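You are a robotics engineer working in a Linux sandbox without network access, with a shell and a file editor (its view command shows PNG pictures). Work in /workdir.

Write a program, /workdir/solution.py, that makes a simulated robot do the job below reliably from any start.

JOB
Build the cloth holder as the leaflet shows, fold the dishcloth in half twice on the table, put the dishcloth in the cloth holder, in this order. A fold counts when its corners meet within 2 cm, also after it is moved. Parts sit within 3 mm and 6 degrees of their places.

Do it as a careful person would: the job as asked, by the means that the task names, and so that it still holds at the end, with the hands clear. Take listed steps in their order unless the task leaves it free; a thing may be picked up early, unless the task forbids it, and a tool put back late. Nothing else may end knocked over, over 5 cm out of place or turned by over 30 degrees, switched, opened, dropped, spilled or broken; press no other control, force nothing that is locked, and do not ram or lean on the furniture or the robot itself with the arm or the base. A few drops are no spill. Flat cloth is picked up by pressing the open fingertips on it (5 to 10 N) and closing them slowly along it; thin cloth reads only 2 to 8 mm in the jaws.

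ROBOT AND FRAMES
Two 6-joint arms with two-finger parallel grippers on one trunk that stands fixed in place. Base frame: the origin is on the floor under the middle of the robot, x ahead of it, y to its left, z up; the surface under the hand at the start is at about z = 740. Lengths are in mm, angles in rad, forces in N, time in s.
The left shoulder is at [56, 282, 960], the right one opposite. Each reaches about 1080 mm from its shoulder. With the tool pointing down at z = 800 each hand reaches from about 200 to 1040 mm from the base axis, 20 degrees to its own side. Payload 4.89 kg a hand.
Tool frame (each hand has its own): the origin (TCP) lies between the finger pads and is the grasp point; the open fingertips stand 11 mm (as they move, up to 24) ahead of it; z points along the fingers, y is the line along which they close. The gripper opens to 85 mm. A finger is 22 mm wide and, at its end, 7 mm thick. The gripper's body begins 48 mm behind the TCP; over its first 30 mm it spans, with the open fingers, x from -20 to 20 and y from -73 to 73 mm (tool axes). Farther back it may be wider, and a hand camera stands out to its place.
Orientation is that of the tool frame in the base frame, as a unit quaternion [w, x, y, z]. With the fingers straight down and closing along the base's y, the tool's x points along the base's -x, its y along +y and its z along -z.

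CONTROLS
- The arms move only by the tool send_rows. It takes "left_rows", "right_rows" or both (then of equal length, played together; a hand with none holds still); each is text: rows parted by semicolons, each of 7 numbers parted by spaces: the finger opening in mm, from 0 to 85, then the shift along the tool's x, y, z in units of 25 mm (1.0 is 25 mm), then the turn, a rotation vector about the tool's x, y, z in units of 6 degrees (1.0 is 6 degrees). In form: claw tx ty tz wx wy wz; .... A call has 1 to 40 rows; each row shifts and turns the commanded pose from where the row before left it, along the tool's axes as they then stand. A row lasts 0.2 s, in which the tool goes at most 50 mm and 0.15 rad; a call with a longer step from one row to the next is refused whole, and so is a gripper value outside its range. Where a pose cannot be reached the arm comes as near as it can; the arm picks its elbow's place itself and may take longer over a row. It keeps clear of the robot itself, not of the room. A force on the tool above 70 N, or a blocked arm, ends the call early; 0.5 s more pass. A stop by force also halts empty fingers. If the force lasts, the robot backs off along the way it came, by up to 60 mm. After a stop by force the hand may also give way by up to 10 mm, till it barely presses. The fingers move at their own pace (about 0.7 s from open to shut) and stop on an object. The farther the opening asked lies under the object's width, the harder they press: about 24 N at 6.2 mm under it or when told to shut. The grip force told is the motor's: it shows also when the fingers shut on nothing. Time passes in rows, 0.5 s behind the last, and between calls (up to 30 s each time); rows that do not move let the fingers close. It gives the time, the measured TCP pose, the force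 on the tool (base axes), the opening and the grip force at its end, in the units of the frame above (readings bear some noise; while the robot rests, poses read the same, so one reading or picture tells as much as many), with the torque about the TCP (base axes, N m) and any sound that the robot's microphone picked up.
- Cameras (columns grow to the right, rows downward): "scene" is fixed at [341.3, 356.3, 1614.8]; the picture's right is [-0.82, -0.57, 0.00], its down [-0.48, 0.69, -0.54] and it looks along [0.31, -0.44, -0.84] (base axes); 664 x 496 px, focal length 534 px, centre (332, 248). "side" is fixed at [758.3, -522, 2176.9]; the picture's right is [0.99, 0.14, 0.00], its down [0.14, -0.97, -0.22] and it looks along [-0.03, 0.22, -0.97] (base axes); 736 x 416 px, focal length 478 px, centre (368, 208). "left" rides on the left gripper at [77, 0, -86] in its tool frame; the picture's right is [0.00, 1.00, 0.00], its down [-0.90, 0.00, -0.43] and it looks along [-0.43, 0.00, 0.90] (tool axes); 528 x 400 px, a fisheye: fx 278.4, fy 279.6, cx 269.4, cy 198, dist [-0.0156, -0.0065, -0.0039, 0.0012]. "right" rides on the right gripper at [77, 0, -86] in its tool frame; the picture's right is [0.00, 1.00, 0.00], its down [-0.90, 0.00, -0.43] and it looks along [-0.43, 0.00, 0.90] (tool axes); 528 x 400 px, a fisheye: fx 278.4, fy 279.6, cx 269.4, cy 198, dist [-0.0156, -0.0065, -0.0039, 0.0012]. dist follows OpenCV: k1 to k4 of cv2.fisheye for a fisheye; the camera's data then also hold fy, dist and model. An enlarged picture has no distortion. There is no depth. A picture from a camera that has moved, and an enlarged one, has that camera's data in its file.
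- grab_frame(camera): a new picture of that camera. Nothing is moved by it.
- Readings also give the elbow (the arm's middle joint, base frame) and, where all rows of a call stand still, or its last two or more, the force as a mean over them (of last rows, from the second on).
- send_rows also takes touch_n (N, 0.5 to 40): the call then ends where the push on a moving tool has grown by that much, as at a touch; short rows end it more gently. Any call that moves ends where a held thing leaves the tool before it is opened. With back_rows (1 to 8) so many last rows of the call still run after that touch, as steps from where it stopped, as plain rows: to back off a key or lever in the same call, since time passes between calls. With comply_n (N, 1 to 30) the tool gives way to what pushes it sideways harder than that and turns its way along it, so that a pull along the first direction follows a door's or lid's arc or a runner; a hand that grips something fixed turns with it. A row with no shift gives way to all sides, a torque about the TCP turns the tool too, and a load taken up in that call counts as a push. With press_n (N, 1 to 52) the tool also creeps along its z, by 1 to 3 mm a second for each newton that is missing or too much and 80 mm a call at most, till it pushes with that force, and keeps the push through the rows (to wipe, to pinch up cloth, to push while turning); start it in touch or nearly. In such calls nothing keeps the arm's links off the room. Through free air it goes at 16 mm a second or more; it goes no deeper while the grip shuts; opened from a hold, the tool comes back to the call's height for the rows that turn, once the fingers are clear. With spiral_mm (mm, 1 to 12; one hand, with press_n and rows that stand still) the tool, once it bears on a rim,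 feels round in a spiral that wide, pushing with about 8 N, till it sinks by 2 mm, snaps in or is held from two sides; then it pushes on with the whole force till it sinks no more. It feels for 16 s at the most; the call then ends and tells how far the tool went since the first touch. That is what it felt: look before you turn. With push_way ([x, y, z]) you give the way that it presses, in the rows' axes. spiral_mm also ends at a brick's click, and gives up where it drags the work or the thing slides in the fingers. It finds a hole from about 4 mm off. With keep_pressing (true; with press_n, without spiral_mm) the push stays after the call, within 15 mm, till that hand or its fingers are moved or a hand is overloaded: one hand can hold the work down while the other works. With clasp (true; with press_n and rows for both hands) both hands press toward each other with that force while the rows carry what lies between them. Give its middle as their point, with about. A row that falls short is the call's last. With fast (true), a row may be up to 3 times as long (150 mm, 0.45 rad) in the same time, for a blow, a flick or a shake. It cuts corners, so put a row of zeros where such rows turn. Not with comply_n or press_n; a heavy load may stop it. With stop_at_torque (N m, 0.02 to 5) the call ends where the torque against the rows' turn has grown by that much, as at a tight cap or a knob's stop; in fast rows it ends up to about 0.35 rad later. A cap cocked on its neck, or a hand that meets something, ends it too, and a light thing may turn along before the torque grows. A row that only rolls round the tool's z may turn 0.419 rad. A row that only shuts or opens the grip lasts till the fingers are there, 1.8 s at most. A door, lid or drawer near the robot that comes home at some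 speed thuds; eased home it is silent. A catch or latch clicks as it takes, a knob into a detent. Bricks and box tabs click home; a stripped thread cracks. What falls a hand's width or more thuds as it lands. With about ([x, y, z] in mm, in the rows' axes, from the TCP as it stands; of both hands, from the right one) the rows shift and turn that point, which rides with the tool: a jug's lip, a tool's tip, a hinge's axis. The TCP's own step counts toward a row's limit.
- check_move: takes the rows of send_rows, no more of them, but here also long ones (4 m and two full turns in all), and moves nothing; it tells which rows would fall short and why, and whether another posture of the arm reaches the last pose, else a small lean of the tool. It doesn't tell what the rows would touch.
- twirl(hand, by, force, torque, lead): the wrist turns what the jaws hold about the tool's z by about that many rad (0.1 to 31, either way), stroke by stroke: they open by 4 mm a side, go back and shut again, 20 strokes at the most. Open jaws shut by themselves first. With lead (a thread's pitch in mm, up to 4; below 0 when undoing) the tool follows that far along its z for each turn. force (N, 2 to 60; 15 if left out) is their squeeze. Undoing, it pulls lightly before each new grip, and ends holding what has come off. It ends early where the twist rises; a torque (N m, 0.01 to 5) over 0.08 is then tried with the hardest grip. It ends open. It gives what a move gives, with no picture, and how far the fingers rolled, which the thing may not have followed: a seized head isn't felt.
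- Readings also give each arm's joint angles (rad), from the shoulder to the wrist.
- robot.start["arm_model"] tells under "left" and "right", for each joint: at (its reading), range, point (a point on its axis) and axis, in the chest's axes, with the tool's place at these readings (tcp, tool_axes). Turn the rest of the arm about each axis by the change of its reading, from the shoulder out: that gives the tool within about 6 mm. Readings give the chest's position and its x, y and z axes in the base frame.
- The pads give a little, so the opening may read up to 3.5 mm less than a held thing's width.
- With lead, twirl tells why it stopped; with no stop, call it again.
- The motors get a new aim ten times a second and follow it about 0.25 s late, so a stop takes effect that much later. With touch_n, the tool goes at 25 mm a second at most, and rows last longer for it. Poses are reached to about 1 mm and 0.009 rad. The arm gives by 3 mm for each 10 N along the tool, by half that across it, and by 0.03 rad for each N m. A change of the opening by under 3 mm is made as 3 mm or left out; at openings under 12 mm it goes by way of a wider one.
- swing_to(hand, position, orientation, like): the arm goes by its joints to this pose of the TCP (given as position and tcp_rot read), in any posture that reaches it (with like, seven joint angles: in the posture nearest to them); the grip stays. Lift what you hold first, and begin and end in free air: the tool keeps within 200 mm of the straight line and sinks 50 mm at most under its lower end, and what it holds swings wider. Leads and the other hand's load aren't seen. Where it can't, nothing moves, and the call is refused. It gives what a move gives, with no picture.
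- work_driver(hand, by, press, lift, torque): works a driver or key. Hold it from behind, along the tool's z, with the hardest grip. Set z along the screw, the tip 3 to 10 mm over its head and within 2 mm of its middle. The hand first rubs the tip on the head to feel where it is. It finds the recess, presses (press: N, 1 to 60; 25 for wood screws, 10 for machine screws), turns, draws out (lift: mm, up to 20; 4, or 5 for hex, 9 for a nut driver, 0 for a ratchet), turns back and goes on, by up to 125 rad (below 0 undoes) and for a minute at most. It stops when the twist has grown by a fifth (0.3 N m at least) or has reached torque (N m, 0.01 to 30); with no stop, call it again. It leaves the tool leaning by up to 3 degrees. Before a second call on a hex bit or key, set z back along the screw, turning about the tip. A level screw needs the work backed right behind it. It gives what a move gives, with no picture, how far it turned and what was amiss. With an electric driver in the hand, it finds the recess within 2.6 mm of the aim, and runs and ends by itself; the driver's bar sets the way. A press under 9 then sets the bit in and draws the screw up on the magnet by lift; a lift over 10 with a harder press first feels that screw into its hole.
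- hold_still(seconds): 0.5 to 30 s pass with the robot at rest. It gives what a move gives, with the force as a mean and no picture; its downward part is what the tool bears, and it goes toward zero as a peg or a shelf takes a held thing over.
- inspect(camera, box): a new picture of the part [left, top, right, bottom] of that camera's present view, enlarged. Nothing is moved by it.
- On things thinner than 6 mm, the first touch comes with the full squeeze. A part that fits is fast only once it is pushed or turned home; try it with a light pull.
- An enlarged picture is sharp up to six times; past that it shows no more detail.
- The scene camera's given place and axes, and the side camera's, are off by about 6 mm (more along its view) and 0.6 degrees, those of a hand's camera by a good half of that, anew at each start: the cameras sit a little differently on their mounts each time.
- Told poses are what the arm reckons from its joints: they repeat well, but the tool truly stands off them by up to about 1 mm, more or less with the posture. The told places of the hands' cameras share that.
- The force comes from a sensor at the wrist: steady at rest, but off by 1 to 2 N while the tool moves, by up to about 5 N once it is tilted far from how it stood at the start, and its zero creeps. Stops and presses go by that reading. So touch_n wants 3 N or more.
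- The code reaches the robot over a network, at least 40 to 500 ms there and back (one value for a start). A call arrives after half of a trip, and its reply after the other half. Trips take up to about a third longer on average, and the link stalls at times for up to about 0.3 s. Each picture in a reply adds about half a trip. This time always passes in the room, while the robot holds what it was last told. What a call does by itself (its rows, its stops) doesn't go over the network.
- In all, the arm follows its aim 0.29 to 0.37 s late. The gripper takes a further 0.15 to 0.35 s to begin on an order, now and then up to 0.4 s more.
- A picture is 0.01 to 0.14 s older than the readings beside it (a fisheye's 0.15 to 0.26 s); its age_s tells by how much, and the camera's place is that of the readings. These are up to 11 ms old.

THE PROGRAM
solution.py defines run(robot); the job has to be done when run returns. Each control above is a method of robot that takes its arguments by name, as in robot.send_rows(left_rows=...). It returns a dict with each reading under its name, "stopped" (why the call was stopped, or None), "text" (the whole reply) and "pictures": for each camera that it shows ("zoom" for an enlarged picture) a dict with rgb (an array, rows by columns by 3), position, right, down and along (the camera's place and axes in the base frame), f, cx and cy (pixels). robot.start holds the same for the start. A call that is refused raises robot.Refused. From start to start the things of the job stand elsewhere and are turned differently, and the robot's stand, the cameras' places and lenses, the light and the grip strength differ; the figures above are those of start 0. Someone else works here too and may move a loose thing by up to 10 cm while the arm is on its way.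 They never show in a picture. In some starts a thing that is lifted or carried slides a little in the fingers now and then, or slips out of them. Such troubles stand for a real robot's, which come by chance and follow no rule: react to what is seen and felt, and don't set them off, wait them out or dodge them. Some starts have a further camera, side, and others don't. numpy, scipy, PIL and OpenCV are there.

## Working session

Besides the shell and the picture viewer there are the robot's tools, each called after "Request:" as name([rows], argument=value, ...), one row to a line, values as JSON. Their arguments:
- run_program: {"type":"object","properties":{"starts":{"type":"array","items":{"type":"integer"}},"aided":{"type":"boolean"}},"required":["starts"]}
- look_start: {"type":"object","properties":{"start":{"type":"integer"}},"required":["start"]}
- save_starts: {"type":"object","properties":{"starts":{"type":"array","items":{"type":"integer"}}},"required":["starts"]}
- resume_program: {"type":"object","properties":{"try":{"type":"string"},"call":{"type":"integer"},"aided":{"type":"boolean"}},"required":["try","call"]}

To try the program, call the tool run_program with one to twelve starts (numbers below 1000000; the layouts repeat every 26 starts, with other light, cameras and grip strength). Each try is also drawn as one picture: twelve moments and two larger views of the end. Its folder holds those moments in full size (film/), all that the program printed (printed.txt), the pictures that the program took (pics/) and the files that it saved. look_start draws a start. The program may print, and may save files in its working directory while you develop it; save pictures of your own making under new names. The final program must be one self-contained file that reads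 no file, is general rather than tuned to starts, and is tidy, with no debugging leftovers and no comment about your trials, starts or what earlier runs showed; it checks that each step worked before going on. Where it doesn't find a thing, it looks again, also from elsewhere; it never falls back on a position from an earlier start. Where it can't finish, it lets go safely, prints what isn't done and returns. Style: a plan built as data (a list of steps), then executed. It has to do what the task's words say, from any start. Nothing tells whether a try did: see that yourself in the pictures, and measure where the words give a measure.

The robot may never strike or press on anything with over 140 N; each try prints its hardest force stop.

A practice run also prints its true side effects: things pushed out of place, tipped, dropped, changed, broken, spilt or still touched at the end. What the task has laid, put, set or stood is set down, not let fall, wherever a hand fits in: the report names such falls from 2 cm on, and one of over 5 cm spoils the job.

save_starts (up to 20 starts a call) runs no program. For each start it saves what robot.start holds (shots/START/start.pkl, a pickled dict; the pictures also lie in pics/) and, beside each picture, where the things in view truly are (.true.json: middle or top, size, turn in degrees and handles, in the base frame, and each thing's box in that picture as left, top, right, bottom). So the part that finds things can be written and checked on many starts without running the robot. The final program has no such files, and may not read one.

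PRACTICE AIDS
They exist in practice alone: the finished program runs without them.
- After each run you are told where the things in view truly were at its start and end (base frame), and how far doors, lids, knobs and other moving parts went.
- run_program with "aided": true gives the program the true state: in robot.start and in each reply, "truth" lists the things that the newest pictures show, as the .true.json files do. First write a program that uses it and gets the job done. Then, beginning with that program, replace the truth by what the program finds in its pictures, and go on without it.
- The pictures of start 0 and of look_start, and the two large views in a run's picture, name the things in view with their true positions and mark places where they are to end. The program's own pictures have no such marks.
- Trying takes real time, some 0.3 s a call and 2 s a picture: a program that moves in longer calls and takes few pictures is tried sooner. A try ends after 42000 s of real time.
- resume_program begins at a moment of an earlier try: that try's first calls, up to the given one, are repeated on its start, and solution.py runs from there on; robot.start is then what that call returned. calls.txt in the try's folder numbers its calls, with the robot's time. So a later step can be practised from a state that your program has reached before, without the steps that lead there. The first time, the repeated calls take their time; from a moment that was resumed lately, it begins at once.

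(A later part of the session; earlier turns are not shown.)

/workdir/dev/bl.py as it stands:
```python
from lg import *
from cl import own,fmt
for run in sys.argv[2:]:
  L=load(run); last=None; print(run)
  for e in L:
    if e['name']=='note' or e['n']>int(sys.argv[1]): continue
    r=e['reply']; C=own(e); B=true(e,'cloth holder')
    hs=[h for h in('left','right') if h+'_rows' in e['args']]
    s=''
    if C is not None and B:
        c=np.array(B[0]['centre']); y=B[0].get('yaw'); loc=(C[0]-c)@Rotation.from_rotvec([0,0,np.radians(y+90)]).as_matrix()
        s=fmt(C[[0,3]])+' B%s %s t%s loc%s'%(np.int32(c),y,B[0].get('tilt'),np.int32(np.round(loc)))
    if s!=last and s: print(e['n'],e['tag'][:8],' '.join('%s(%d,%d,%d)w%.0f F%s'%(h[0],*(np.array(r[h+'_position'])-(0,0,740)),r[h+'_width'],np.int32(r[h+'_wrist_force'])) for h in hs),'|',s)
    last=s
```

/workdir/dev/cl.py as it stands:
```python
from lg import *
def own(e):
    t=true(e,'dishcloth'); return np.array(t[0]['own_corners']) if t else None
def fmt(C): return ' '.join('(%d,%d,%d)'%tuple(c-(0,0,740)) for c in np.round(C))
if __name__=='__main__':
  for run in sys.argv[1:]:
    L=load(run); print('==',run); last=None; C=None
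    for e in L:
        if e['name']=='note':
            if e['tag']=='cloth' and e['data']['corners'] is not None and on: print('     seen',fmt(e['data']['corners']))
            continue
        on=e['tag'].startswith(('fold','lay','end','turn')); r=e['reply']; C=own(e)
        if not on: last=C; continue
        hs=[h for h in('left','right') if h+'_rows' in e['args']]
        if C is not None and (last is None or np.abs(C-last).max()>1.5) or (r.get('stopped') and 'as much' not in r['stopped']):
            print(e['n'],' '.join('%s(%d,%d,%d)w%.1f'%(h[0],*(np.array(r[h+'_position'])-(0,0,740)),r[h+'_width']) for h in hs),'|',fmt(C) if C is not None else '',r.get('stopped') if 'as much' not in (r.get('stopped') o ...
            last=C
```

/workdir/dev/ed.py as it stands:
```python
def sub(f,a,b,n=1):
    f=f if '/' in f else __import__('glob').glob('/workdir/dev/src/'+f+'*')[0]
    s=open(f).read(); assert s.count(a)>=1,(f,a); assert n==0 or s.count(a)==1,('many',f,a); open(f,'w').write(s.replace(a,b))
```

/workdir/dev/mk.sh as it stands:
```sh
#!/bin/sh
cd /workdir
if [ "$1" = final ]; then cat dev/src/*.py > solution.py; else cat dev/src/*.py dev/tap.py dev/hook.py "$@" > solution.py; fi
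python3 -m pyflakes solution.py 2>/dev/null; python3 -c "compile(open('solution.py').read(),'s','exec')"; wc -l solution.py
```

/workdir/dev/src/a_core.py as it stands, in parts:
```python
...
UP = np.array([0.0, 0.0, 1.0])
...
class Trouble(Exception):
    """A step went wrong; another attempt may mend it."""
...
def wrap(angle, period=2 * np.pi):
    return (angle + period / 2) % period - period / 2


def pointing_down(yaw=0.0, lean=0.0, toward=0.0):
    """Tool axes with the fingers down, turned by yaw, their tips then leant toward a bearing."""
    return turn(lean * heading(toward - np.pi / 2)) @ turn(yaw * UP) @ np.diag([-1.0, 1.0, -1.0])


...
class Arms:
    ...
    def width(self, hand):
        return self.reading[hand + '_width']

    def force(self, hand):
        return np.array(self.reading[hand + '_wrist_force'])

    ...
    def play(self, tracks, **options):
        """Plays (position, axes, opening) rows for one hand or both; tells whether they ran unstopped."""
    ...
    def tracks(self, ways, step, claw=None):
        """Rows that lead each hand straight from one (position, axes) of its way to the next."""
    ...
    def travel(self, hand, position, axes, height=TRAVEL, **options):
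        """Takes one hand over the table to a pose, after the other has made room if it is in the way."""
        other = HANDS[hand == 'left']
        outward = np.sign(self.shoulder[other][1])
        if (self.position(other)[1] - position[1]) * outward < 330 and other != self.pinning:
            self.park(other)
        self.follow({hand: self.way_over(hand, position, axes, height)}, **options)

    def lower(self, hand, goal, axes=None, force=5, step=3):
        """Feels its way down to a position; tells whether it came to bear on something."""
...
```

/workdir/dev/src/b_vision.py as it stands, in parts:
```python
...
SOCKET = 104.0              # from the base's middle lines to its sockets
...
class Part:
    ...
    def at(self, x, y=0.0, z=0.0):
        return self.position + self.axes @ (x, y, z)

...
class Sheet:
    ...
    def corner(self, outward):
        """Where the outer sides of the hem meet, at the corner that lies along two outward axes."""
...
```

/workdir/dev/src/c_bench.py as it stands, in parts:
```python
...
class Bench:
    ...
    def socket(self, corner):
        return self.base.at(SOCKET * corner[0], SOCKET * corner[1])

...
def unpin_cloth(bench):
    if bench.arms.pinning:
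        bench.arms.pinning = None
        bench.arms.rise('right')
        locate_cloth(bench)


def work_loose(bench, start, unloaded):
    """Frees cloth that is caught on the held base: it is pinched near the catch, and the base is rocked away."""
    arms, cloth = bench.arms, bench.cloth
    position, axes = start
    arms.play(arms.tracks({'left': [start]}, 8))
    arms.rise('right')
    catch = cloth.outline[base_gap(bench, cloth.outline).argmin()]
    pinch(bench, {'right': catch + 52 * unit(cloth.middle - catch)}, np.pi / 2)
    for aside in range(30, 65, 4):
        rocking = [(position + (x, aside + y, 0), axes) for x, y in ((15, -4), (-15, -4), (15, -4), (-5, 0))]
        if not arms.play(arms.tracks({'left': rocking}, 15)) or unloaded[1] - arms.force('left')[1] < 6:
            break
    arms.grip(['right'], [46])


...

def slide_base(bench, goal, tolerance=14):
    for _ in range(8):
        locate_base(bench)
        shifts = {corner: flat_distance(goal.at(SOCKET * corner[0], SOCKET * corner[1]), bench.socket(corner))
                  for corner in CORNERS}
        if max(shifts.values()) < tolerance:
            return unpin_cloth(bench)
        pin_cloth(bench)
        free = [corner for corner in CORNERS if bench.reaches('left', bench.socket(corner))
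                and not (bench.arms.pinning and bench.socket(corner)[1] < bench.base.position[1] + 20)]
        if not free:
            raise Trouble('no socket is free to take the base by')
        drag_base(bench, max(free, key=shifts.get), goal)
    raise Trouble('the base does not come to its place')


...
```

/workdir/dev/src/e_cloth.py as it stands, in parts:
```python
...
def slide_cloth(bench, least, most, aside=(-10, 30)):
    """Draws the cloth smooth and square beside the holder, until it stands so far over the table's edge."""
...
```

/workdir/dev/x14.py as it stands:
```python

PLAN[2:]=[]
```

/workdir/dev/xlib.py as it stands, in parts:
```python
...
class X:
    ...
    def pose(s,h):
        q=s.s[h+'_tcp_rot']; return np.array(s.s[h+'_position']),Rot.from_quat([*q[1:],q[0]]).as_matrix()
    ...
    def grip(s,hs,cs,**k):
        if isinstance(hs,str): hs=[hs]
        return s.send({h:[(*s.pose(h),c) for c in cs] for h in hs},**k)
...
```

Request:
run_program(starts=[92,14], aided=true)

```text
start 92: the program ran to its end; ended at 99 s after 41 calls; force stops 0; side effects: none; picture: runs/055_start92/film.png
truly, at the start (base frame, mm): cloth holder middle [607.0, 98.0, 754.0], turned -84.0 degrees; corner post middle [555.0, -405.0, 784.0], turned -90.0 degrees; corner post middle [615.0, -405.0, 784.0], turned -90.0 degrees; corner post middle [675.0, -405.0, 784.0], turned -90.0 degrees; corner post middle [735.0, -405.0, 784.0], turned -90.0 degrees; holder rail middle [635.0, -652.0, 752.0], turned -114.0 degrees; holder rail middle [645.0, -520.0, 757.0], turned -90.0 degrees; holder rail middle [645.0, -465.0, 757.0], turned -90.0 degrees; dishcloth middle [655.0, -179.0, 743.0], its own corners [[502.0, -25.0,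 757.0], [497.0, -321.0, 745.0], [800.0, -332.0, 743.0], [804.0, -30.0, 743.0]], 100% lying open; table top [845.0, -190.0, 740.0], turned 90.0 degrees; cloth holder top [607.0, 98.0, 754.0], turned -84.0 degrees; rail board middle [645.0, -490.0, 750.0], turned -90.0 degrees; cloth holder leaflet middle [977.0, -221.0, 873.0], turned -69.0 degrees
truly, at the end (base frame, mm): cloth holder middle [615.0, 138.0, 754.0], turned -90.0 degrees; corner post middle [555.0, -405.0, 784.0], turned -90.0 degrees; corner post middle [615.0, -405.0, 784.0], turned -90.0 degrees; corner post middle [675.0, -405.0, 784.0], turned -90.0 degrees; corner post middle [735.0, -405.0, 784.0], turned -90.0 degrees; holder rail middle [635.0, -652.0, 752.0], turned -114.0 degrees; holder rail middle [645.0, -520.0, 757.0], turned -90.0 degrees; holder rail middle [645.0, -465.0, 757.0], turned -90.0 degrees; dishcloth middle [640.0, -161.0, 744.0], its own corners [[541.0, 9.0, 743.0], [474.0, -275.0, 745.0], [774.0, -322.0, 743.0], [782.0, -20.0, 743.0]], 95% lying open; table top [845.0, -190.0, 740.0], turned 90.0 degrees; cloth holder top [615.0, 138.0, 754.0], turned -90.0 degrees; cloth holder leaflet middle [977.0, -221.0, 873.0], turned -69.0 degrees; red t-shirt middle [744.0, 519.0, 742.0], its own corners (two of the hem, then the upper outer ends) [[578.0, 292.0, 742.0], [903.0, 284.0, 742.0], [997.0, 631.0, 742.0], [492.0, 631.0, 742.0]], the middle of its top edge [745.0, 719.0, 742.0], 100% lying open
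wall 495

start 14: the program ran to its end; ended at 244 s after 95 calls; force stops 0; side effects: none; picture: runs/055_start14/film.png
truly, at the start (base frame, mm): cloth holder middle [607.0, 98.0, 754.0], turned -84.0 degrees; corner post middle [555.0, -405.0, 784.0], turned -90.0 degrees; corner post middle [615.0, -405.0, 784.0], turned -90.0 degrees; corner post middle [675.0, -405.0, 784.0], turned -90.0 degrees; corner post middle [735.0, -405.0, 784.0], turned -90.0 degrees; holder rail middle [635.0, -652.0, 752.0], turned -114.0 degrees; holder rail middle [645.0, -520.0, 757.0], turned -90.0 degrees; holder rail middle [645.0, -465.0, 757.0], turned -90.0 degrees; dishcloth middle [655.0, -179.0, 743.0], its own corners [[502.0, -25.0, 757.0], [497.0, -321.0, 745.0], [800.0, -332.0, 743.0], [804.0, -30.0, 743.0]], 100% lying open; table top [845.0, -190.0, 740.0], turned 90.0 degrees; cloth holder top [607.0, 98.0, 754.0], turned -84.0 degrees; rail board middle [645.0, -490.0, 750.0], turned -90.0 degrees; cloth holder leaflet middle [977.0, -221.0, 873.0], turned -69.0 degrees
truly, at the end (base frame, mm): cloth holder middle [613.0, 140.0, 754.0], turned -89.0 degrees; corner post middle [555.0, -405.0, 784.0], turned -90.0 degrees; corner post middle [615.0, -405.0, 784.0], turned -90.0 degrees; corner post middle [675.0, -405.0, 784.0], turned -90.0 degrees; corner post middle [735.0, -405.0, 784.0], turned -90.0 degrees; holder rail middle [635.0, -652.0, 752.0], turned -114.0 degrees; holder rail middle [645.0, -520.0, 757.0], turned -90.0 degrees; holder rail middle [645.0, -465.0, 757.0], turned -90.0 degrees; dishcloth middle [636.0, -157.0, 745.0], its own corners [[563.0, 16.0, 743.0], [474.0, -270.0, 745.0], [773.0, -314.0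, 743.0], [766.0, -12.0, 743.0]], 89% lying open; table top [845.0, -190.0, 740.0], turned 90.0 degrees; cloth holder top [613.0, 140.0, 754.0], turned -89.0 degrees; cloth holder leaflet middle [977.0, -221.0, 873.0], turned -69.0 degrees; red t-shirt middle [744.0, 518.0, 742.0], its own corners (two of the hem, then the upper outer ends) [[577.0, 293.0, 742.0], [903.0, 284.0, 742.0], [997.0, 631.0, 742.0], [492.0, 631.0, 742.0]], the middle of its top edge [745.0, 719.0, 742.0], 100% lying open
slide the base clear of the dishcloth: the dishcloth hung on to the base
wall 875
```

```bash
cd /workdir/dev && python3 bl.py 50 055_start92 055_start14| grep -v w52 | cut -c1-130
```

```text
055_start92
0   | (502,-25,17) (804,-30,3) B[607  98 754] -84.0 t0 loc[-117 -111    3]
9 slide th r(602,-89,12)w87 F[ 0  0 20] | (502,-26,17) (803,-29,3) B[607  98 754] -84.0 t0 loc[-117 -112    3]
13 slide th l(507,237,41)w23 F[  3 -15   0] | (508,24,16) (796,-27,3) B[620 137 754] -88.0 t0 loc[-116 -109    2]
14 slide th l(488,196,39)w23 F[0 4 0] | (519,-18,17) (789,-26,3) B[614 114 754] -79.0 t0 loc[-118 -111    3]
15 slide th r(600,-89,55)w85 F[0 0 0] | (519,-18,17) (787,-25,3) B[614 114 754] -79.0 t0 loc[-118 -111    3]
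18 slide th r(549,-69,25)w46 F[0 0 2] | (519,-18,17) (790,-25,3) B[614 114 754] -79.0 t0 loc[-118 -111    3]
19 slide th r(549,-69,28)w7 F[0 0 7] | (519,-18,17) (790,-24,3) B[614 114 754] -79.0 t0 loc[-118 -111    3]
20 slide th l(485,216,40)w23 F[  4 -10   0] | (517,5,18) (785,-22,3) B[611 134 754] -79.0 t0 loc[-117 -109    4]
21 slide th l(483,222,40)w23 F[  7 -18   0] | (515,12,17) (781,-21,3) B[608 141 754] -79.0 t0 loc[-116 -109    3]
22 slide th l(484,225,40)w23 F[  7 -24  -1] | (516,15,17) (781,-21,3) B[608 145 754] -78.0 t0 loc[-117 -108    3]
23 slide th l(484,229,40)w23 F[ 10 -31   0] | (516,19,17) (781,-21,3) B[608 149 754] -78.0 t0 loc[-117 -108    3]
24 slide th l(485,234,40)w23 F[ 11 -39  -1] | (515,24,17) (780,-21,3) B[608 153 754] -78.0 t0 loc[-118 -107    3]
25 slide th l(481,250,41)w23 F[2 0 0] | (532,-2,21) (779,-20,3) B[603 169 754] -79.0 t0 loc[-102 -154    7]
26 slide th r(549,-69,28)w46 F[0 0 0] | (544,6,3) (782,-20,3) B[602 169 754] -79.0 t0 loc[ -88 -149  -11]
32 slide th l(680,288,40)w23 F[0 2 0] | (544,6,3) (782,-20,3) B[602 168 754] -79.0 t0 loc[ -88 -148  -11]
33 slide th l(714,242,39)w23 F[2 1 0] | (544,6,3) (782,-20,3) B[616 138 754] -90.0 t0 loc[ -72 -132  -11]
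34 slide th l(714,242,40)w53 F[0 0 0] | (544,6,3) (782,-20,3) B[615 138 754] -90.0 t0 loc[ -71 -132  -11]
37 slide th r(549,-70,148)w46 F[0 0 0] | (541,9,3) (782,-20,3) B[615 138 754] -90.0 t0 loc[ -74 -129  -11]
055_start14
0   | (502,-25,17) (804,-30,3) B[607  98 754] -84.0 t0 loc[-117 -111    3]
13 slide th l(506,237,41)w23 F[  3 -18   0] | (511,24,16) (795,-26,3) B[621 140 754] -86.0 t0 loc[-118 -108    2]
14 slide th l(489,197,39)w23 F[0 3 1] | (524,-16,17) (790,-25,3) B[616 118 754] -78.0 t0 loc[-118 -112    3]
15 slide th r(605,-87,55)w85 F[0 0 0] | (524,-16,17) (786,-24,3) B[616 118 754] -78.0 t0 loc[-118 -112    3]
18 slide th r(554,-69,25)w46 F[0 0 2] | (524,-16,17) (788,-25,3) B[616 118 754] -78.0 t0 loc[-118 -112    3]
19 slide th r(554,-69,27)w8 F[-1  0  7] | (524,-17,17) (786,-23,3) B[616 118 754] -78.0 t0 loc[-118 -113    3]
20 slide th l(486,218,40)w23 F[ 4 -8  0] | (518,7,18) (786,-23,3) B[611 137 754] -78.0 t0 loc[-118 -108    4]
21 slide th l(485,222,40)w23 F[  5 -12   0] | (518,12,17) (786,-23,3) B[609 143 754] -78.0 t0 loc[-116 -109    3]
22 slide th l(485,227,40)w23 F[  6 -16   0] | (518,17,16) (786,-23,3) B[608 148 754] -77.0 t0 loc[-117 -107    2]
23 slide th l(485,231,40)w23 F[  6 -18   0] | (517,21,16) (785,-23,3) B[607 153 754] -77.0 t0 loc[-117 -108    2]
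24 slide th l(485,236,40)w23 F[  7 -20   0] | (516,26,16) (785,-23,3) B[606 157 754] -77.0 t0 loc[-117 -107    2]
25 slide th l(484,239,40)w23 F[  7 -23   0] | (516,29,16) (785,-23,3) B[605 161 754] -77.0 t0 loc[-116 -109    2]
26 slide th l(483,250,40)w23 F[ 2 -2  0] | (525,8,15) (785,-23,3) B[602 172 754] -77.0 t0 loc[-112 -142    1]
27 slide th r(554,-69,28)w46 F[0 0 0] | (539,16,3) (786,-23,3) B[601 172 754] -77.0 t0 loc[ -96 -138  -11]
34 slide th l(714,244,39)w23 F[0 2 0] | (536,12,2) (786,-23,3) B[614 137 754] -88.0 t0 loc[ -82 -122  -12]
48 slide th r(586,-51,14)w85 F[0 0 2] | (536,12,2) (787,-23,3) B[614 137 754] -88.0 t0 loc[ -82 -122  -12]
49 slide th r(588,-50,11)w88 F[ 0  0 19] | (536,12,3) (788,-23,3) B[614 137 754] -88.0 t0 loc[ -82 -122  -11]
```

```bash
cd /workdir/dev && python3 - <<'E'
from ed import sub
s=open('src/c_bench.py').read()
a=s.index('def work_loose'); b=s.index('def slide_base')
s=s[:a]+'''def work_loose(bench, unloaded):
    """Rocks the held base until the pinned cloth no longer pulls at it, and lays the cloth back."""
    arms = bench.arms
    position, axes = arms.pose('left')
    for _ in range(10):
        pull = unloaded[1] - arms.force('left')[1]
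        if pull > 6:
            position[1] += 6 if pull < 15 else 3
            rocking = [(position + shift, axes) for shift in ((20, 0, 0), (-25, 0, 0), (20, 0, 0), (-5, 4, 0))]
            arms.play(arms.tracks({'left': rocking}, 20))
    arms.grip(['left'], [52])
    unpin_cloth(bench)
    slide_cloth(bench, -55, -25, (-10, 0))


def drag_base(bench, corner, goal):
    """Takes the base by a socket and slides it toward a pose."""
    arms, yaw = bench.arms, wrap(bench.base.yaw, np.pi / 2)
    swing = np.clip(wrap(goal.yaw - bench.base.yaw), -0.8, 0.8)
    start = bench.socket(corner) + 26.5 * UP
    end = goal.at(SOCKET * corner[0], SOCKET * corner[1], 26.5)
    arms.travel('left', start + 65 * UP, pointing_down(yaw), claw=52)
    if arms.lower('left', start, step=5):
        raise Trouble('something is in the way at the socket')
    unloaded = arms.force('left')
    arms.grip(['left'], [35, 0])
    if abs(arms.width('left') - 22) < 4 and arms.play(arms.tracks({'left': [(end, pointing_down(yaw + swing))]}, 8)):
        bench.base = goal
        if arms.pinning and unloaded[1] - arms.force('left')[1] > 8:
            return work_loose(bench, unloaded)
    arms.grip(['left'], [52])


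'''+s[b:]
open('src/c_bench.py','w').write(s)
E
cd ..; dev/mk.sh dev/x14.py
```

```text
1518 solution.py
```

Request:
run_program(starts=[92,14,66,170], aided=true)

```text
start 92: the program ran to its end; ended at 163 s after 77 calls; force stops 0; side effects: none; picture: runs/056_start92/film.png
truly, at the start (base frame, mm): cloth holder middle [607.0, 98.0, 754.0], turned -84.0 degrees; corner post middle [555.0, -405.0, 784.0], turned -90.0 degrees; corner post middle [615.0, -405.0, 784.0], turned -90.0 degrees; corner post middle [675.0, -405.0, 784.0], turned -90.0 degrees; corner post middle [735.0, -405.0, 784.0], turned -90.0 degrees; holder rail middle [635.0, -652.0, 752.0], turned -114.0 degrees; holder rail middle [645.0, -520.0, 757.0], turned -90.0 degrees; holder rail middle [645.0, -465.0, 757.0], turned -90.0 degrees; dishcloth middle [655.0, -179.0, 743.0], its own corners [[502.0, -25.0, 757.0], [497.0, -321.0, 745.0], [800.0, -332.0, 743.0], [804.0, -30.0, 743.0]], 100% lying open; table top [845.0, -190.0, 740.0], turned 90.0 degrees; cloth holder top [607.0, 98.0, 754.0], turned -84.0 degrees; rail board middle [645.0, -490.0, 750.0], turned -90.0 degrees; cloth holder leaflet middle [977.0, -221.0, 873.0], turned -69.0 degrees
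truly, at the end (base frame, mm): cloth holder middle [615.0, 140.0, 754.0], turned -90.0 degrees; corner post middle [555.0, -405.0, 784.0], turned -90.0 degrees; corner post middle [615.0, -405.0, 784.0], turned -90.0 degrees; corner post middle [675.0, -405.0, 784.0], turned -90.0 degrees; corner post middle [735.0, -405.0, 784.0], turned -90.0 degrees; holder rail middle [635.0, -652.0, 752.0], turned -114.0 degrees; holder rail middle [645.0, -520.0, 757.0], turned -90.0 degrees; holder rail middle [645.0, -465.0, 757.0], turned -90.0 degrees; dishcloth middle [633.0, -180.0, 743.0], its own corners [[463.0, -60.0, 743.0], [491.0, -333.0, 745.0], [788.0, -315.0, 743.0], [761.0, -15.0, 743.0]], 97% lying open; table top [845.0, -190.0, 740.0], turned 90.0 degrees; cloth holder top [615.0, 140.0, 754.0], turned -90.0 degrees; rail board middle [645.0, -490.0, 750.0], turned -90.0 degrees
slide the base clear of the dishcloth: the dishcloth does not come to lie smooth in its place
wall 412

start 14: the program ran to its end; ended at 161 s after 71 calls; force stops 0; side effects: none; picture: runs/056_start14/film.png
truly, at the start (base frame, mm): cloth holder middle [607.0, 98.0, 754.0], turned -84.0 degrees; corner post middle [555.0, -405.0, 784.0], turned -90.0 degrees; corner post middle [615.0, -405.0, 784.0], turned -90.0 degrees; corner post middle [675.0, -405.0, 784.0], turned -90.0 degrees; corner post middle [735.0, -405.0, 784.0], turned -90.0 degrees; holder rail middle [635.0, -652.0, 752.0], turned -114.0 degrees; holder rail middle [645.0, -520.0, 757.0], turned -90.0 degrees; holder rail middle [645.0, -465.0, 757.0], turned -90.0 degrees; dishcloth middle [655.0, -179.0, 743.0], its own corners [[502.0, -25.0, 757.0], [497.0, -321.0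, 745.0], [800.0, -332.0, 743.0], [804.0, -30.0, 743.0]], 100% lying open; table top [845.0, -190.0, 740.0], turned 90.0 degrees; cloth holder top [607.0, 98.0, 754.0], turned -84.0 degrees; rail board middle [645.0, -490.0, 750.0], turned -90.0 degrees; cloth holder leaflet middle [977.0, -221.0, 873.0], turned -69.0 degrees
truly, at the end (base frame, mm): cloth holder middle [616.0, 140.0, 754.0], turned -90.0 degrees; corner post middle [555.0, -405.0, 784.0], turned -90.0 degrees; corner post middle [615.0, -405.0, 784.0], turned -90.0 degrees; corner post middle [675.0, -405.0, 784.0], turned -90.0 degrees; corner post middle [735.0, -405.0, 784.0], turned -90.0 degrees; holder rail middle [635.0, -652.0, 752.0], turned -114.0 degrees; holder rail middle [645.0, -520.0, 757.0], turned -90.0 degrees; holder rail middle [645.0, -465.0, 757.0], turned -90.0 degrees; dishcloth middle [628.0, -192.0, 745.0], its own corners [[465.0, -89.0, 743.0], [480.0, -315.0, 745.0], [779.0, -332.0, 743.0], [750.0, -32.0, 743.0]], 91% lying open; table top [845.0, -190.0, 740.0], turned 90.0 degrees; cloth holder top [616.0, 140.0, 754.0], turned -90.0 degrees; rail board middle [645.0, -490.0, 750.0], turned -90.0 degrees
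slide the base clear of the dishcloth: a move was stopped in row 3 (right hand): the held thing left the tool; the commanded pose is now the measured one
wall 382

start 66: the program ran to its end; ended at 191 s after 75 calls; force stops 0; side effects: none; picture: runs/056_start66/film.png
truly, at the start (base frame, mm): cloth holder middle [607.0, 98.0, 754.0], turned -84.0 degrees; corner post middle [555.0, -405.0, 784.0], turned -90.0 degrees; corner post middle [615.0, -405.0, 784.0], turned -90.0 degrees; corner post middle [675.0, -405.0, 784.0], turned -90.0 degrees; corner post middle [735.0, -405.0, 784.0], turned -90.0 degrees; holder rail middle [635.0, -652.0, 752.0], turned -114.0 degrees; holder rail middle [645.0, -520.0, 757.0], turned -90.0 degrees; holder rail middle [645.0, -465.0, 757.0], turned -90.0 degrees; dishcloth middle [655.0, -179.0, 743.0], its own corners [[502.0, -25.0, 757.0], [497.0, -321.0, 745.0], [800.0, -332.0, 743.0], [804.0, -30.0, 743.0]], 100% lying open; table top [845.0, -190.0, 740.0], turned 90.0 degrees; cloth holder top [607.0, 98.0, 754.0], turned -84.0 degrees; rail board middle [645.0, -490.0, 750.0], turned -90.0 degrees; cloth holder leaflet middle [977.0, -221.0, 873.0], turned -69.0 degrees
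truly, at the end (base frame, mm): cloth holder middle [613.0, 138.0, 754.0], turned -90.0 degrees; corner post middle [554.0, -407.0, 784.0], turned -90.0 degrees; corner post middle [614.0, -406.0, 784.0], turned -90.0 degrees; corner post middle [674.0, -406.0, 784.0], turned -90.0 degrees; corner post middle [734.0, -405.0, 784.0], turned -90.0 degrees; holder rail middle [636.0, -654.0, 752.0], turned -114.0 degrees; holder rail middle [645.0, -521.0, 757.0], turned -90.0 degrees; holder rail middle [645.0, -466.0, 757.0], turned -90.0 degrees; dishcloth middle [628.0, -215.0, 745.0], its own corners [[467.0, -77.0, 743.0], [480.0, -336.0, 745.0], [775.0, -364.0, 743.0], [755.0, -63.0, 743.0]], 92% lying open; table top [845.0, -190.0, 740.0], turned 90.0 degrees; cloth holder top [613.0, 138.0, 754.0], turned -90.0 degrees; rail board middle [645.0, -491.0, 750.0], turned -90.0 degrees
slide the base clear of the dishcloth: the dishcloth does not come to lie smooth in its place
wall 409

start 170: the program ran to its end; ended at 175 s after 76 calls; force stops 0; side effects: none; picture: runs/056_start170/film.png
truly, at the start (base frame, mm): cloth holder middle [607.0, 98.0, 754.0], turned -84.0 degrees; corner post middle [555.0, -405.0, 784.0], turned -90.0 degrees; corner post middle [615.0, -405.0, 784.0], turned -90.0 degrees; corner post middle [675.0, -405.0, 784.0], turned -90.0 degrees; corner post middle [735.0, -405.0, 784.0], turned -90.0 degrees; holder rail middle [635.0, -653.0, 752.0], turned -114.0 degrees; holder rail middle [645.0, -520.0, 757.0], turned -90.0 degrees; holder rail middle [645.0, -465.0, 757.0], turned -90.0 degrees; dishcloth middle [655.0, -179.0, 743.0], its own corners [[502.0, -25.0, 757.0], [497.0, -321.0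, 745.0], [800.0, -332.0, 743.0], [803.0, -30.0, 743.0]], 100% lying open; table top [845.0, -190.0, 740.0], turned 90.0 degrees; cloth holder top [607.0, 98.0, 754.0], turned -84.0 degrees; rail board middle [645.0, -490.0, 750.0], turned -90.0 degrees; cloth holder leaflet middle [977.0, -221.0, 873.0], turned -69.0 degrees
truly, at the end (base frame, mm): cloth holder middle [610.0, 137.0, 754.0], turned -89.0 degrees; corner post middle [555.0, -405.0, 784.0], turned -90.0 degrees; corner post middle [615.0, -405.0, 784.0], turned -90.0 degrees; corner post middle [675.0, -405.0, 784.0], turned -90.0 degrees; corner post middle [735.0, -405.0, 784.0], turned -90.0 degrees; holder rail middle [635.0, -653.0, 752.0], turned -114.0 degrees; holder rail middle [645.0, -520.0, 757.0], turned -90.0 degrees; holder rail middle [645.0, -465.0, 757.0], turned -90.0 degrees; dishcloth middle [643.0, -195.0, 743.0], its own corners [[480.0, -56.0, 743.0], [498.0, -349.0, 745.0], [800.0, -334.0, 743.0], [774.0, -33.0, 743.0]], 100% lying open; table top [845.0, -190.0, 740.0], turned 90.0 degrees; cloth holder top [610.0, 137.0, 754.0], turned -89.0 degrees; rail board middle [645.0, -490.0, 750.0], turned -90.0 degrees
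slide the base clear of the dishcloth: the dishcloth does not come to lie smooth in its place
wall 394
```

```bash
cd /workdir/dev && python3 bl.py 150 056_start92 056_start14 056_start66 056_start170| grep  "^056\|w23\|w22\|w24\|w70\|w20" | cut -c1-130
```

```text
056_start92
13 slide th l(507,237,41)w23 F[  2 -16   0] | (508,24,17) (795,-26,3) B[620 138 754] -87.0 t0 loc[-118 -108    3]
14 slide th l(503,244,40)w23 F[  5 -16   0] | (522,32,16) (795,-27,3) B[624 154 754] -83.0 t0 loc[-116 -109    2]
15 slide th l(502,247,41)w23 F[  6 -16   0] | (526,35,16) (794,-27,3) B[625 160 754] -81.0 t0 loc[-117 -108    2]
16 slide th l(500,250,41)w23 F[  5 -16   0] | (527,38,16) (791,-27,3) B[624 165 754] -80.0 t0 loc[-118 -108    2]
17 slide th l(501,259,41)w22 F[ 3 -1  0] | (540,12,7) (778,-24,3) B[623 175 754] -80.0 t0 loc[-110 -146   -7]
28 slide th r(544,-183,19)w70 F[0 1 4] | (495,-39,3) (770,-22,3) B[623 175 754] -80.0 t0 loc[-163 -189  -11]
29 slide th r(654,-208,355)w70 F[0 0 0] | (487,-37,3) (770,-22,3) B[623 175 754] -80.0 t0 loc[-171 -185  -11]
33 slide th r(510,-57,28)w20 F[0 0 2] | (488,-37,3) (770,-22,3) B[623 175 754] -80.0 t0 loc[-170 -185  -11]
35 slide th r(488,-28,28)w20 F[ 0 -1  3] | (465,-8,3) (767,-16,3) B[623 175 754] -80.0 t0 loc[-187 -153  -11]
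36 slide th r(663,-178,353)w20 F[0 0 0] | (466,-10,3) (767,-16,3) B[623 175 754] -80.0 t0 loc[-187 -155  -11]
41 slide th r(544,-183,19)w70 F[-1  1  4] | (466,-56,3) (762,-15,3) B[623 175 754] -80.0 t0 loc[-195 -200  -11]
42 slide th r(674,-184,355)w70 F[0 0 0] | (464,-46,3) (762,-15,3) B[623 175 754] -80.0 t0 loc[-195 -190  -11]
47 slide th r(542,-188,19)w70 F[-1  0  4] | (466,-70,3) (761,-15,3) B[623 175 754] -80.0 t0 loc[-197 -214  -11]
48 slide th r(674,-177,354)w70 F[0 0 0] | (463,-54,3) (761,-15,3) B[623 175 754] -80.0 t0 loc[-197 -198  -11]
53 slide th r(544,-193,20)w70 F[-1  0  3] | (467,-76,3) (760,-14,3) B[623 175 754] -80.0 t0 loc[-197 -220  -11]
54 slide th r(672,-177,355)w70 F[0 0 0] | (463,-59,3) (761,-15,3) B[623 175 754] -80.0 t0 loc[-198 -203  -11]
59 slide th r(542,-192,19)w70 F[-1  0  3] | (467,-75,3) (760,-15,3) B[623 175 754] -80.0 t0 loc[-197 -219  -11]
60 slide th r(673,-179,355)w70 F[0 0 0] | (463,-60,3) (761,-15,3) B[623 175 754] -80.0 t0 loc[-198 -204  -11]
65 slide th r(543,-192,20)w70 F[-1  0  4] | (468,-78,3) (760,-14,3) B[623 175 754] -80.0 t0 loc[-197 -222  -11]
66 slide th r(542,-193,147)w70 F[0 0 0] | (463,-60,3) (761,-15,3) B[623 175 754] -80.0 t0 loc[-198 -204  -11]
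72 slide th l(740,89,40)w23 F[0 2 0] | (463,-60,3) (761,-15,3) B[623 174 754] -80.0 t0 loc[-198 -203  -11]
73 slide th l(714,36,41)w23 F[1 5 2] | (463,-60,3) (761,-15,3) B[615 140 754] -90.0 t0 loc[-152 -200  -11]
056_start14
13 slide th l(507,238,41)w23 F[  3 -17   0] | (512,25,16) (796,-27,3) B[621 141 754] -86.0 t0 loc[-117 -108    2]
14 slide th l(503,246,40)w23 F[  5 -16   0] | (525,33,16) (797,-27,3) B[626 156 754] -82.0 t0 loc[-117 -108    2]
15 slide th l(502,247,41)w23 F[  5 -17   0] | (528,35,16) (796,-28,3) B[626 161 754] -81.0 t0 loc[-117 -109    2]
16 slide th l(501,256,41)w22 F[ 2 -1  0] | (553,10,3) (784,-26,3) B[627 172 754] -80.0 t0 loc[-101 -147  -11]
25 slide th r(561,-138,19)w70 F[0 0 2] | (555,12,3) (779,-24,3) B[627 173 754] -80.0 t0 loc[ -99 -146  -11]
27 slide th r(550,-181,19)w70 F[0 1 3] | (505,-36,3) (769,-24,3) B[627 173 754] -80.0 t0 loc[-156 -185  -11]
28 slide th r(664,-207,354)w70 F[0 0 0] | (498,-35,3) (769,-24,3) B[627 173 754] -80.0 t0 loc[-163 -182  -11]
32 slide th r(523,-57,27)w20 F[0 0 2] | (499,-35,3) (769,-24,3) B[627 173 754] -80.0 t0 loc[-162 -183  -11]
34 slide th r(499,-24,27)w20 F[ 1 -1  4] | (475,-3,3) (771,-19,3) B[627 173 754] -80.0 t0 loc[-180 -147  -11]
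35 slide th r(669,-179,353)w20 F[0 0 0] | (474,-7,3) (771,-19,3) B[627 173 754] -80.0 t0 loc[-182 -151  -11]
40 slide th r(550,-182,19)w70 F[0 1 4] | (474,-51,3) (768,-18,3) B[627 173 754] -80.0 t0 loc[-190 -194  -11]
41 slide th r(681,-187,354)w70 F[0 0 0] | (470,-38,3) (769,-18,3) B[627 173 754] -80.0 t0 loc[-191 -181  -11]
46 slide th r(505,-340,27)w20 F[0 1 2] | (451,-65,3) (748,-32,3) B[627 173 754] -80.0 t0 loc[-215 -204  -11]
57 slide th r(518,-202,19)w70 F[1 0 3] | (456,-68,3) (750,-32,3) B[627 173 754] -80.0 t0 loc[-210 -208  -11]
58 slide th r(550,-192,19)w70 F[-1  0  5] | (465,-90,3) (750,-32,3) B[627 173 754] -80.0 t0 loc[-205 -231  -11]
66 slide th l(743,87,41)w23 F[0 0 0] | (465,-89,3) (750,-32,3) B[627 172 754] -80.0 t0 loc[-205 -229  -11]
67 slide th l(713,36,41)w23 F[1 3 2] | (465,-89,3) (750,-32,3) B[616 140 754] -90.0 t0 loc[-151 -229  -11]
056_start66
12 slide th l(493,189,39)w23 F[0 3 0] | (502,-27,17) (801,-29,3) B[607  97 754] -84.0 t0 loc[-117 -112    3]
13 slide th l(507,236,40)w23 F[  4 -16   0] | (509,22,16) (795,-26,3) B[618 139 754] -86.0 t0 loc[-117 -109    2]
14 slide th l(502,244,39)w23 F[  5 -17   0] | (522,30,16) (796,-27,3) B[623 154 754] -82.0 t0 loc[-117 -109    2]
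15 slide th l(501,251,40)w23 F[ 2 -2  0] | (540,9,3) (797,-27,3) B[623 163 754] -82.0 t0 loc[-104 -141  -11]
27 slide th r(674,-201,355)w70 F[0 0 0] | (490,-43,3) (786,-25,3) B[623 163 754] -82.0 t0 loc[-160 -185  -11]
32 slide th r(517,-340,28)w20 F[0 1 3] | (473,-67,3) (769,-41,3) B[623 163 754] -82.0 t0 loc[-181 -207  -11]
33 slide th r(672,-178,354)w20 F[0 0 0] | (473,-66,3) (769,-41,3) B[623 163 754] -82.0 t0 loc[-180 -206  -11]
44 slide th r(505,-357,28)w20 F[1 2 3] | (459,-85,3) (757,-56,3) B[623 163 754] -82.0 t0 loc[-197 -223  -11]
51 slide th r(676,-180,355)w70 F[0 0 0] | (469,-73,3) (760,-56,3) B[623 163 754] -82.0 t0 loc[-185 -212  -11]
57 slide th r(652,-203,353)w20 F[0 0 0] | (450,-97,3) (749,-63,3) B[623 163 754] -82.0 t0 loc[-208 -233  -11]
62 slide th r(547,-193,20)w70 F[ 0 -1  3] | (470,-79,3) (755,-63,3) B[623 163 754] -82.0 t0 loc[-185 -218  -11]
64 slide th r(548,-194,148)w70 F[0 0 0] | (467,-77,3) (755,-63,3) B[623 163 754] -82.0 t0 loc[-188 -216  -11]
70 slide th l(741,74,40)w23 F[-1  2  0] | (467,-77,3) (755,-63,3) B[623 162 754] -82.0 t0 loc[-188 -215  -11]
71 slide th l(715,35,40)w23 F[1 2 1] | (467,-77,3) (755,-63,3) B[613 138 754] -90.0 t0 loc[-146 -215  -11]
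056_start170
12 slide th l(496,188,40)w23 F[-1  3  0] | (502,-28,17) (801,-29,3) B[607  96 754] -84.0 t0 loc[-117 -112    3]
13 slide th l(507,234,39)w23 F[  4 -18   0] | (509,21,17) (794,-26,3) B[616 139 754] -85.0 t0 loc[-117 -108    3]
14 slide th l(503,242,39)w23 F[  6 -18   0] | (525,30,16) (796,-27,3) B[624 155 754] -82.0 t0 loc[-115 -110    2]
15 slide th l(501,249,39)w22 F[ 2 -1 -1] | (533,1,3) (797,-27,3) B[623 165 754] -80.0 t0 loc[-117 -146  -11]
24 slide th r(536,-143,20)w70 F[-1  0  3] | (511,-2,3) (801,-27,3) B[623 165 754] -80.0 t0 loc[-139 -145  -11]
27 slide th r(671,-200,354)w70 F[0 0 0] | (493,-43,3) (790,-25,3) B[623 165 754] -80.0 t0 loc[-164 -182  -11]
32 slide th r(517,-338,27)w20 F[0 2 3] | (478,-61,3) (774,-32,3) B[623 165 754] -80.0 t0 loc[-182 -197  -11]
33 slide th r(670,-175,352)w20 F[0 0 0] | (478,-61,3) (774,-33,3) B[623 165 754] -80.0 t0 loc[-182 -197  -11]
39 slide th r(672,-179,355)w70 F[0 0 0] | (479,-60,3) (774,-33,3) B[623 165 754] -80.0 t0 loc[-181 -197  -11]
45 slide th r(674,-183,354)w70 F[0 0 0] | (480,-58,3) (774,-33,3) B[623 165 754] -80.0 t0 loc[-180 -195  -11]
51 slide th r(672,-183,355)w70 F[0 0 0] | (480,-57,3) (774,-33,3) B[623 165 754] -80.0 t0 loc[-179 -194  -11]
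57 slide th r(675,-183,355)w70 F[0 0 0] | (480,-56,3) (774,-33,3) B[623 165 754] -80.0 t0 loc[-179 -193  -11]
65 slide th r(540,-195,148)w70 F[0 0 0] | (480,-56,3) (774,-33,3) B[623 165 754] -80.0 t0 loc[-179 -193  -11]
71 slide th l(747,77,41)w23 F[-2  4  0] | (480,-56,3) (774,-33,3) B[623 163 754] -81.0 t0 loc[-175 -194  -11]
72 slide th l(715,33,40)w23 F[ 1  3 -1] | (480,-56,3) (774,-33,3) B[610 137 754] -89.0 t0 loc[-133 -191  -11]
```

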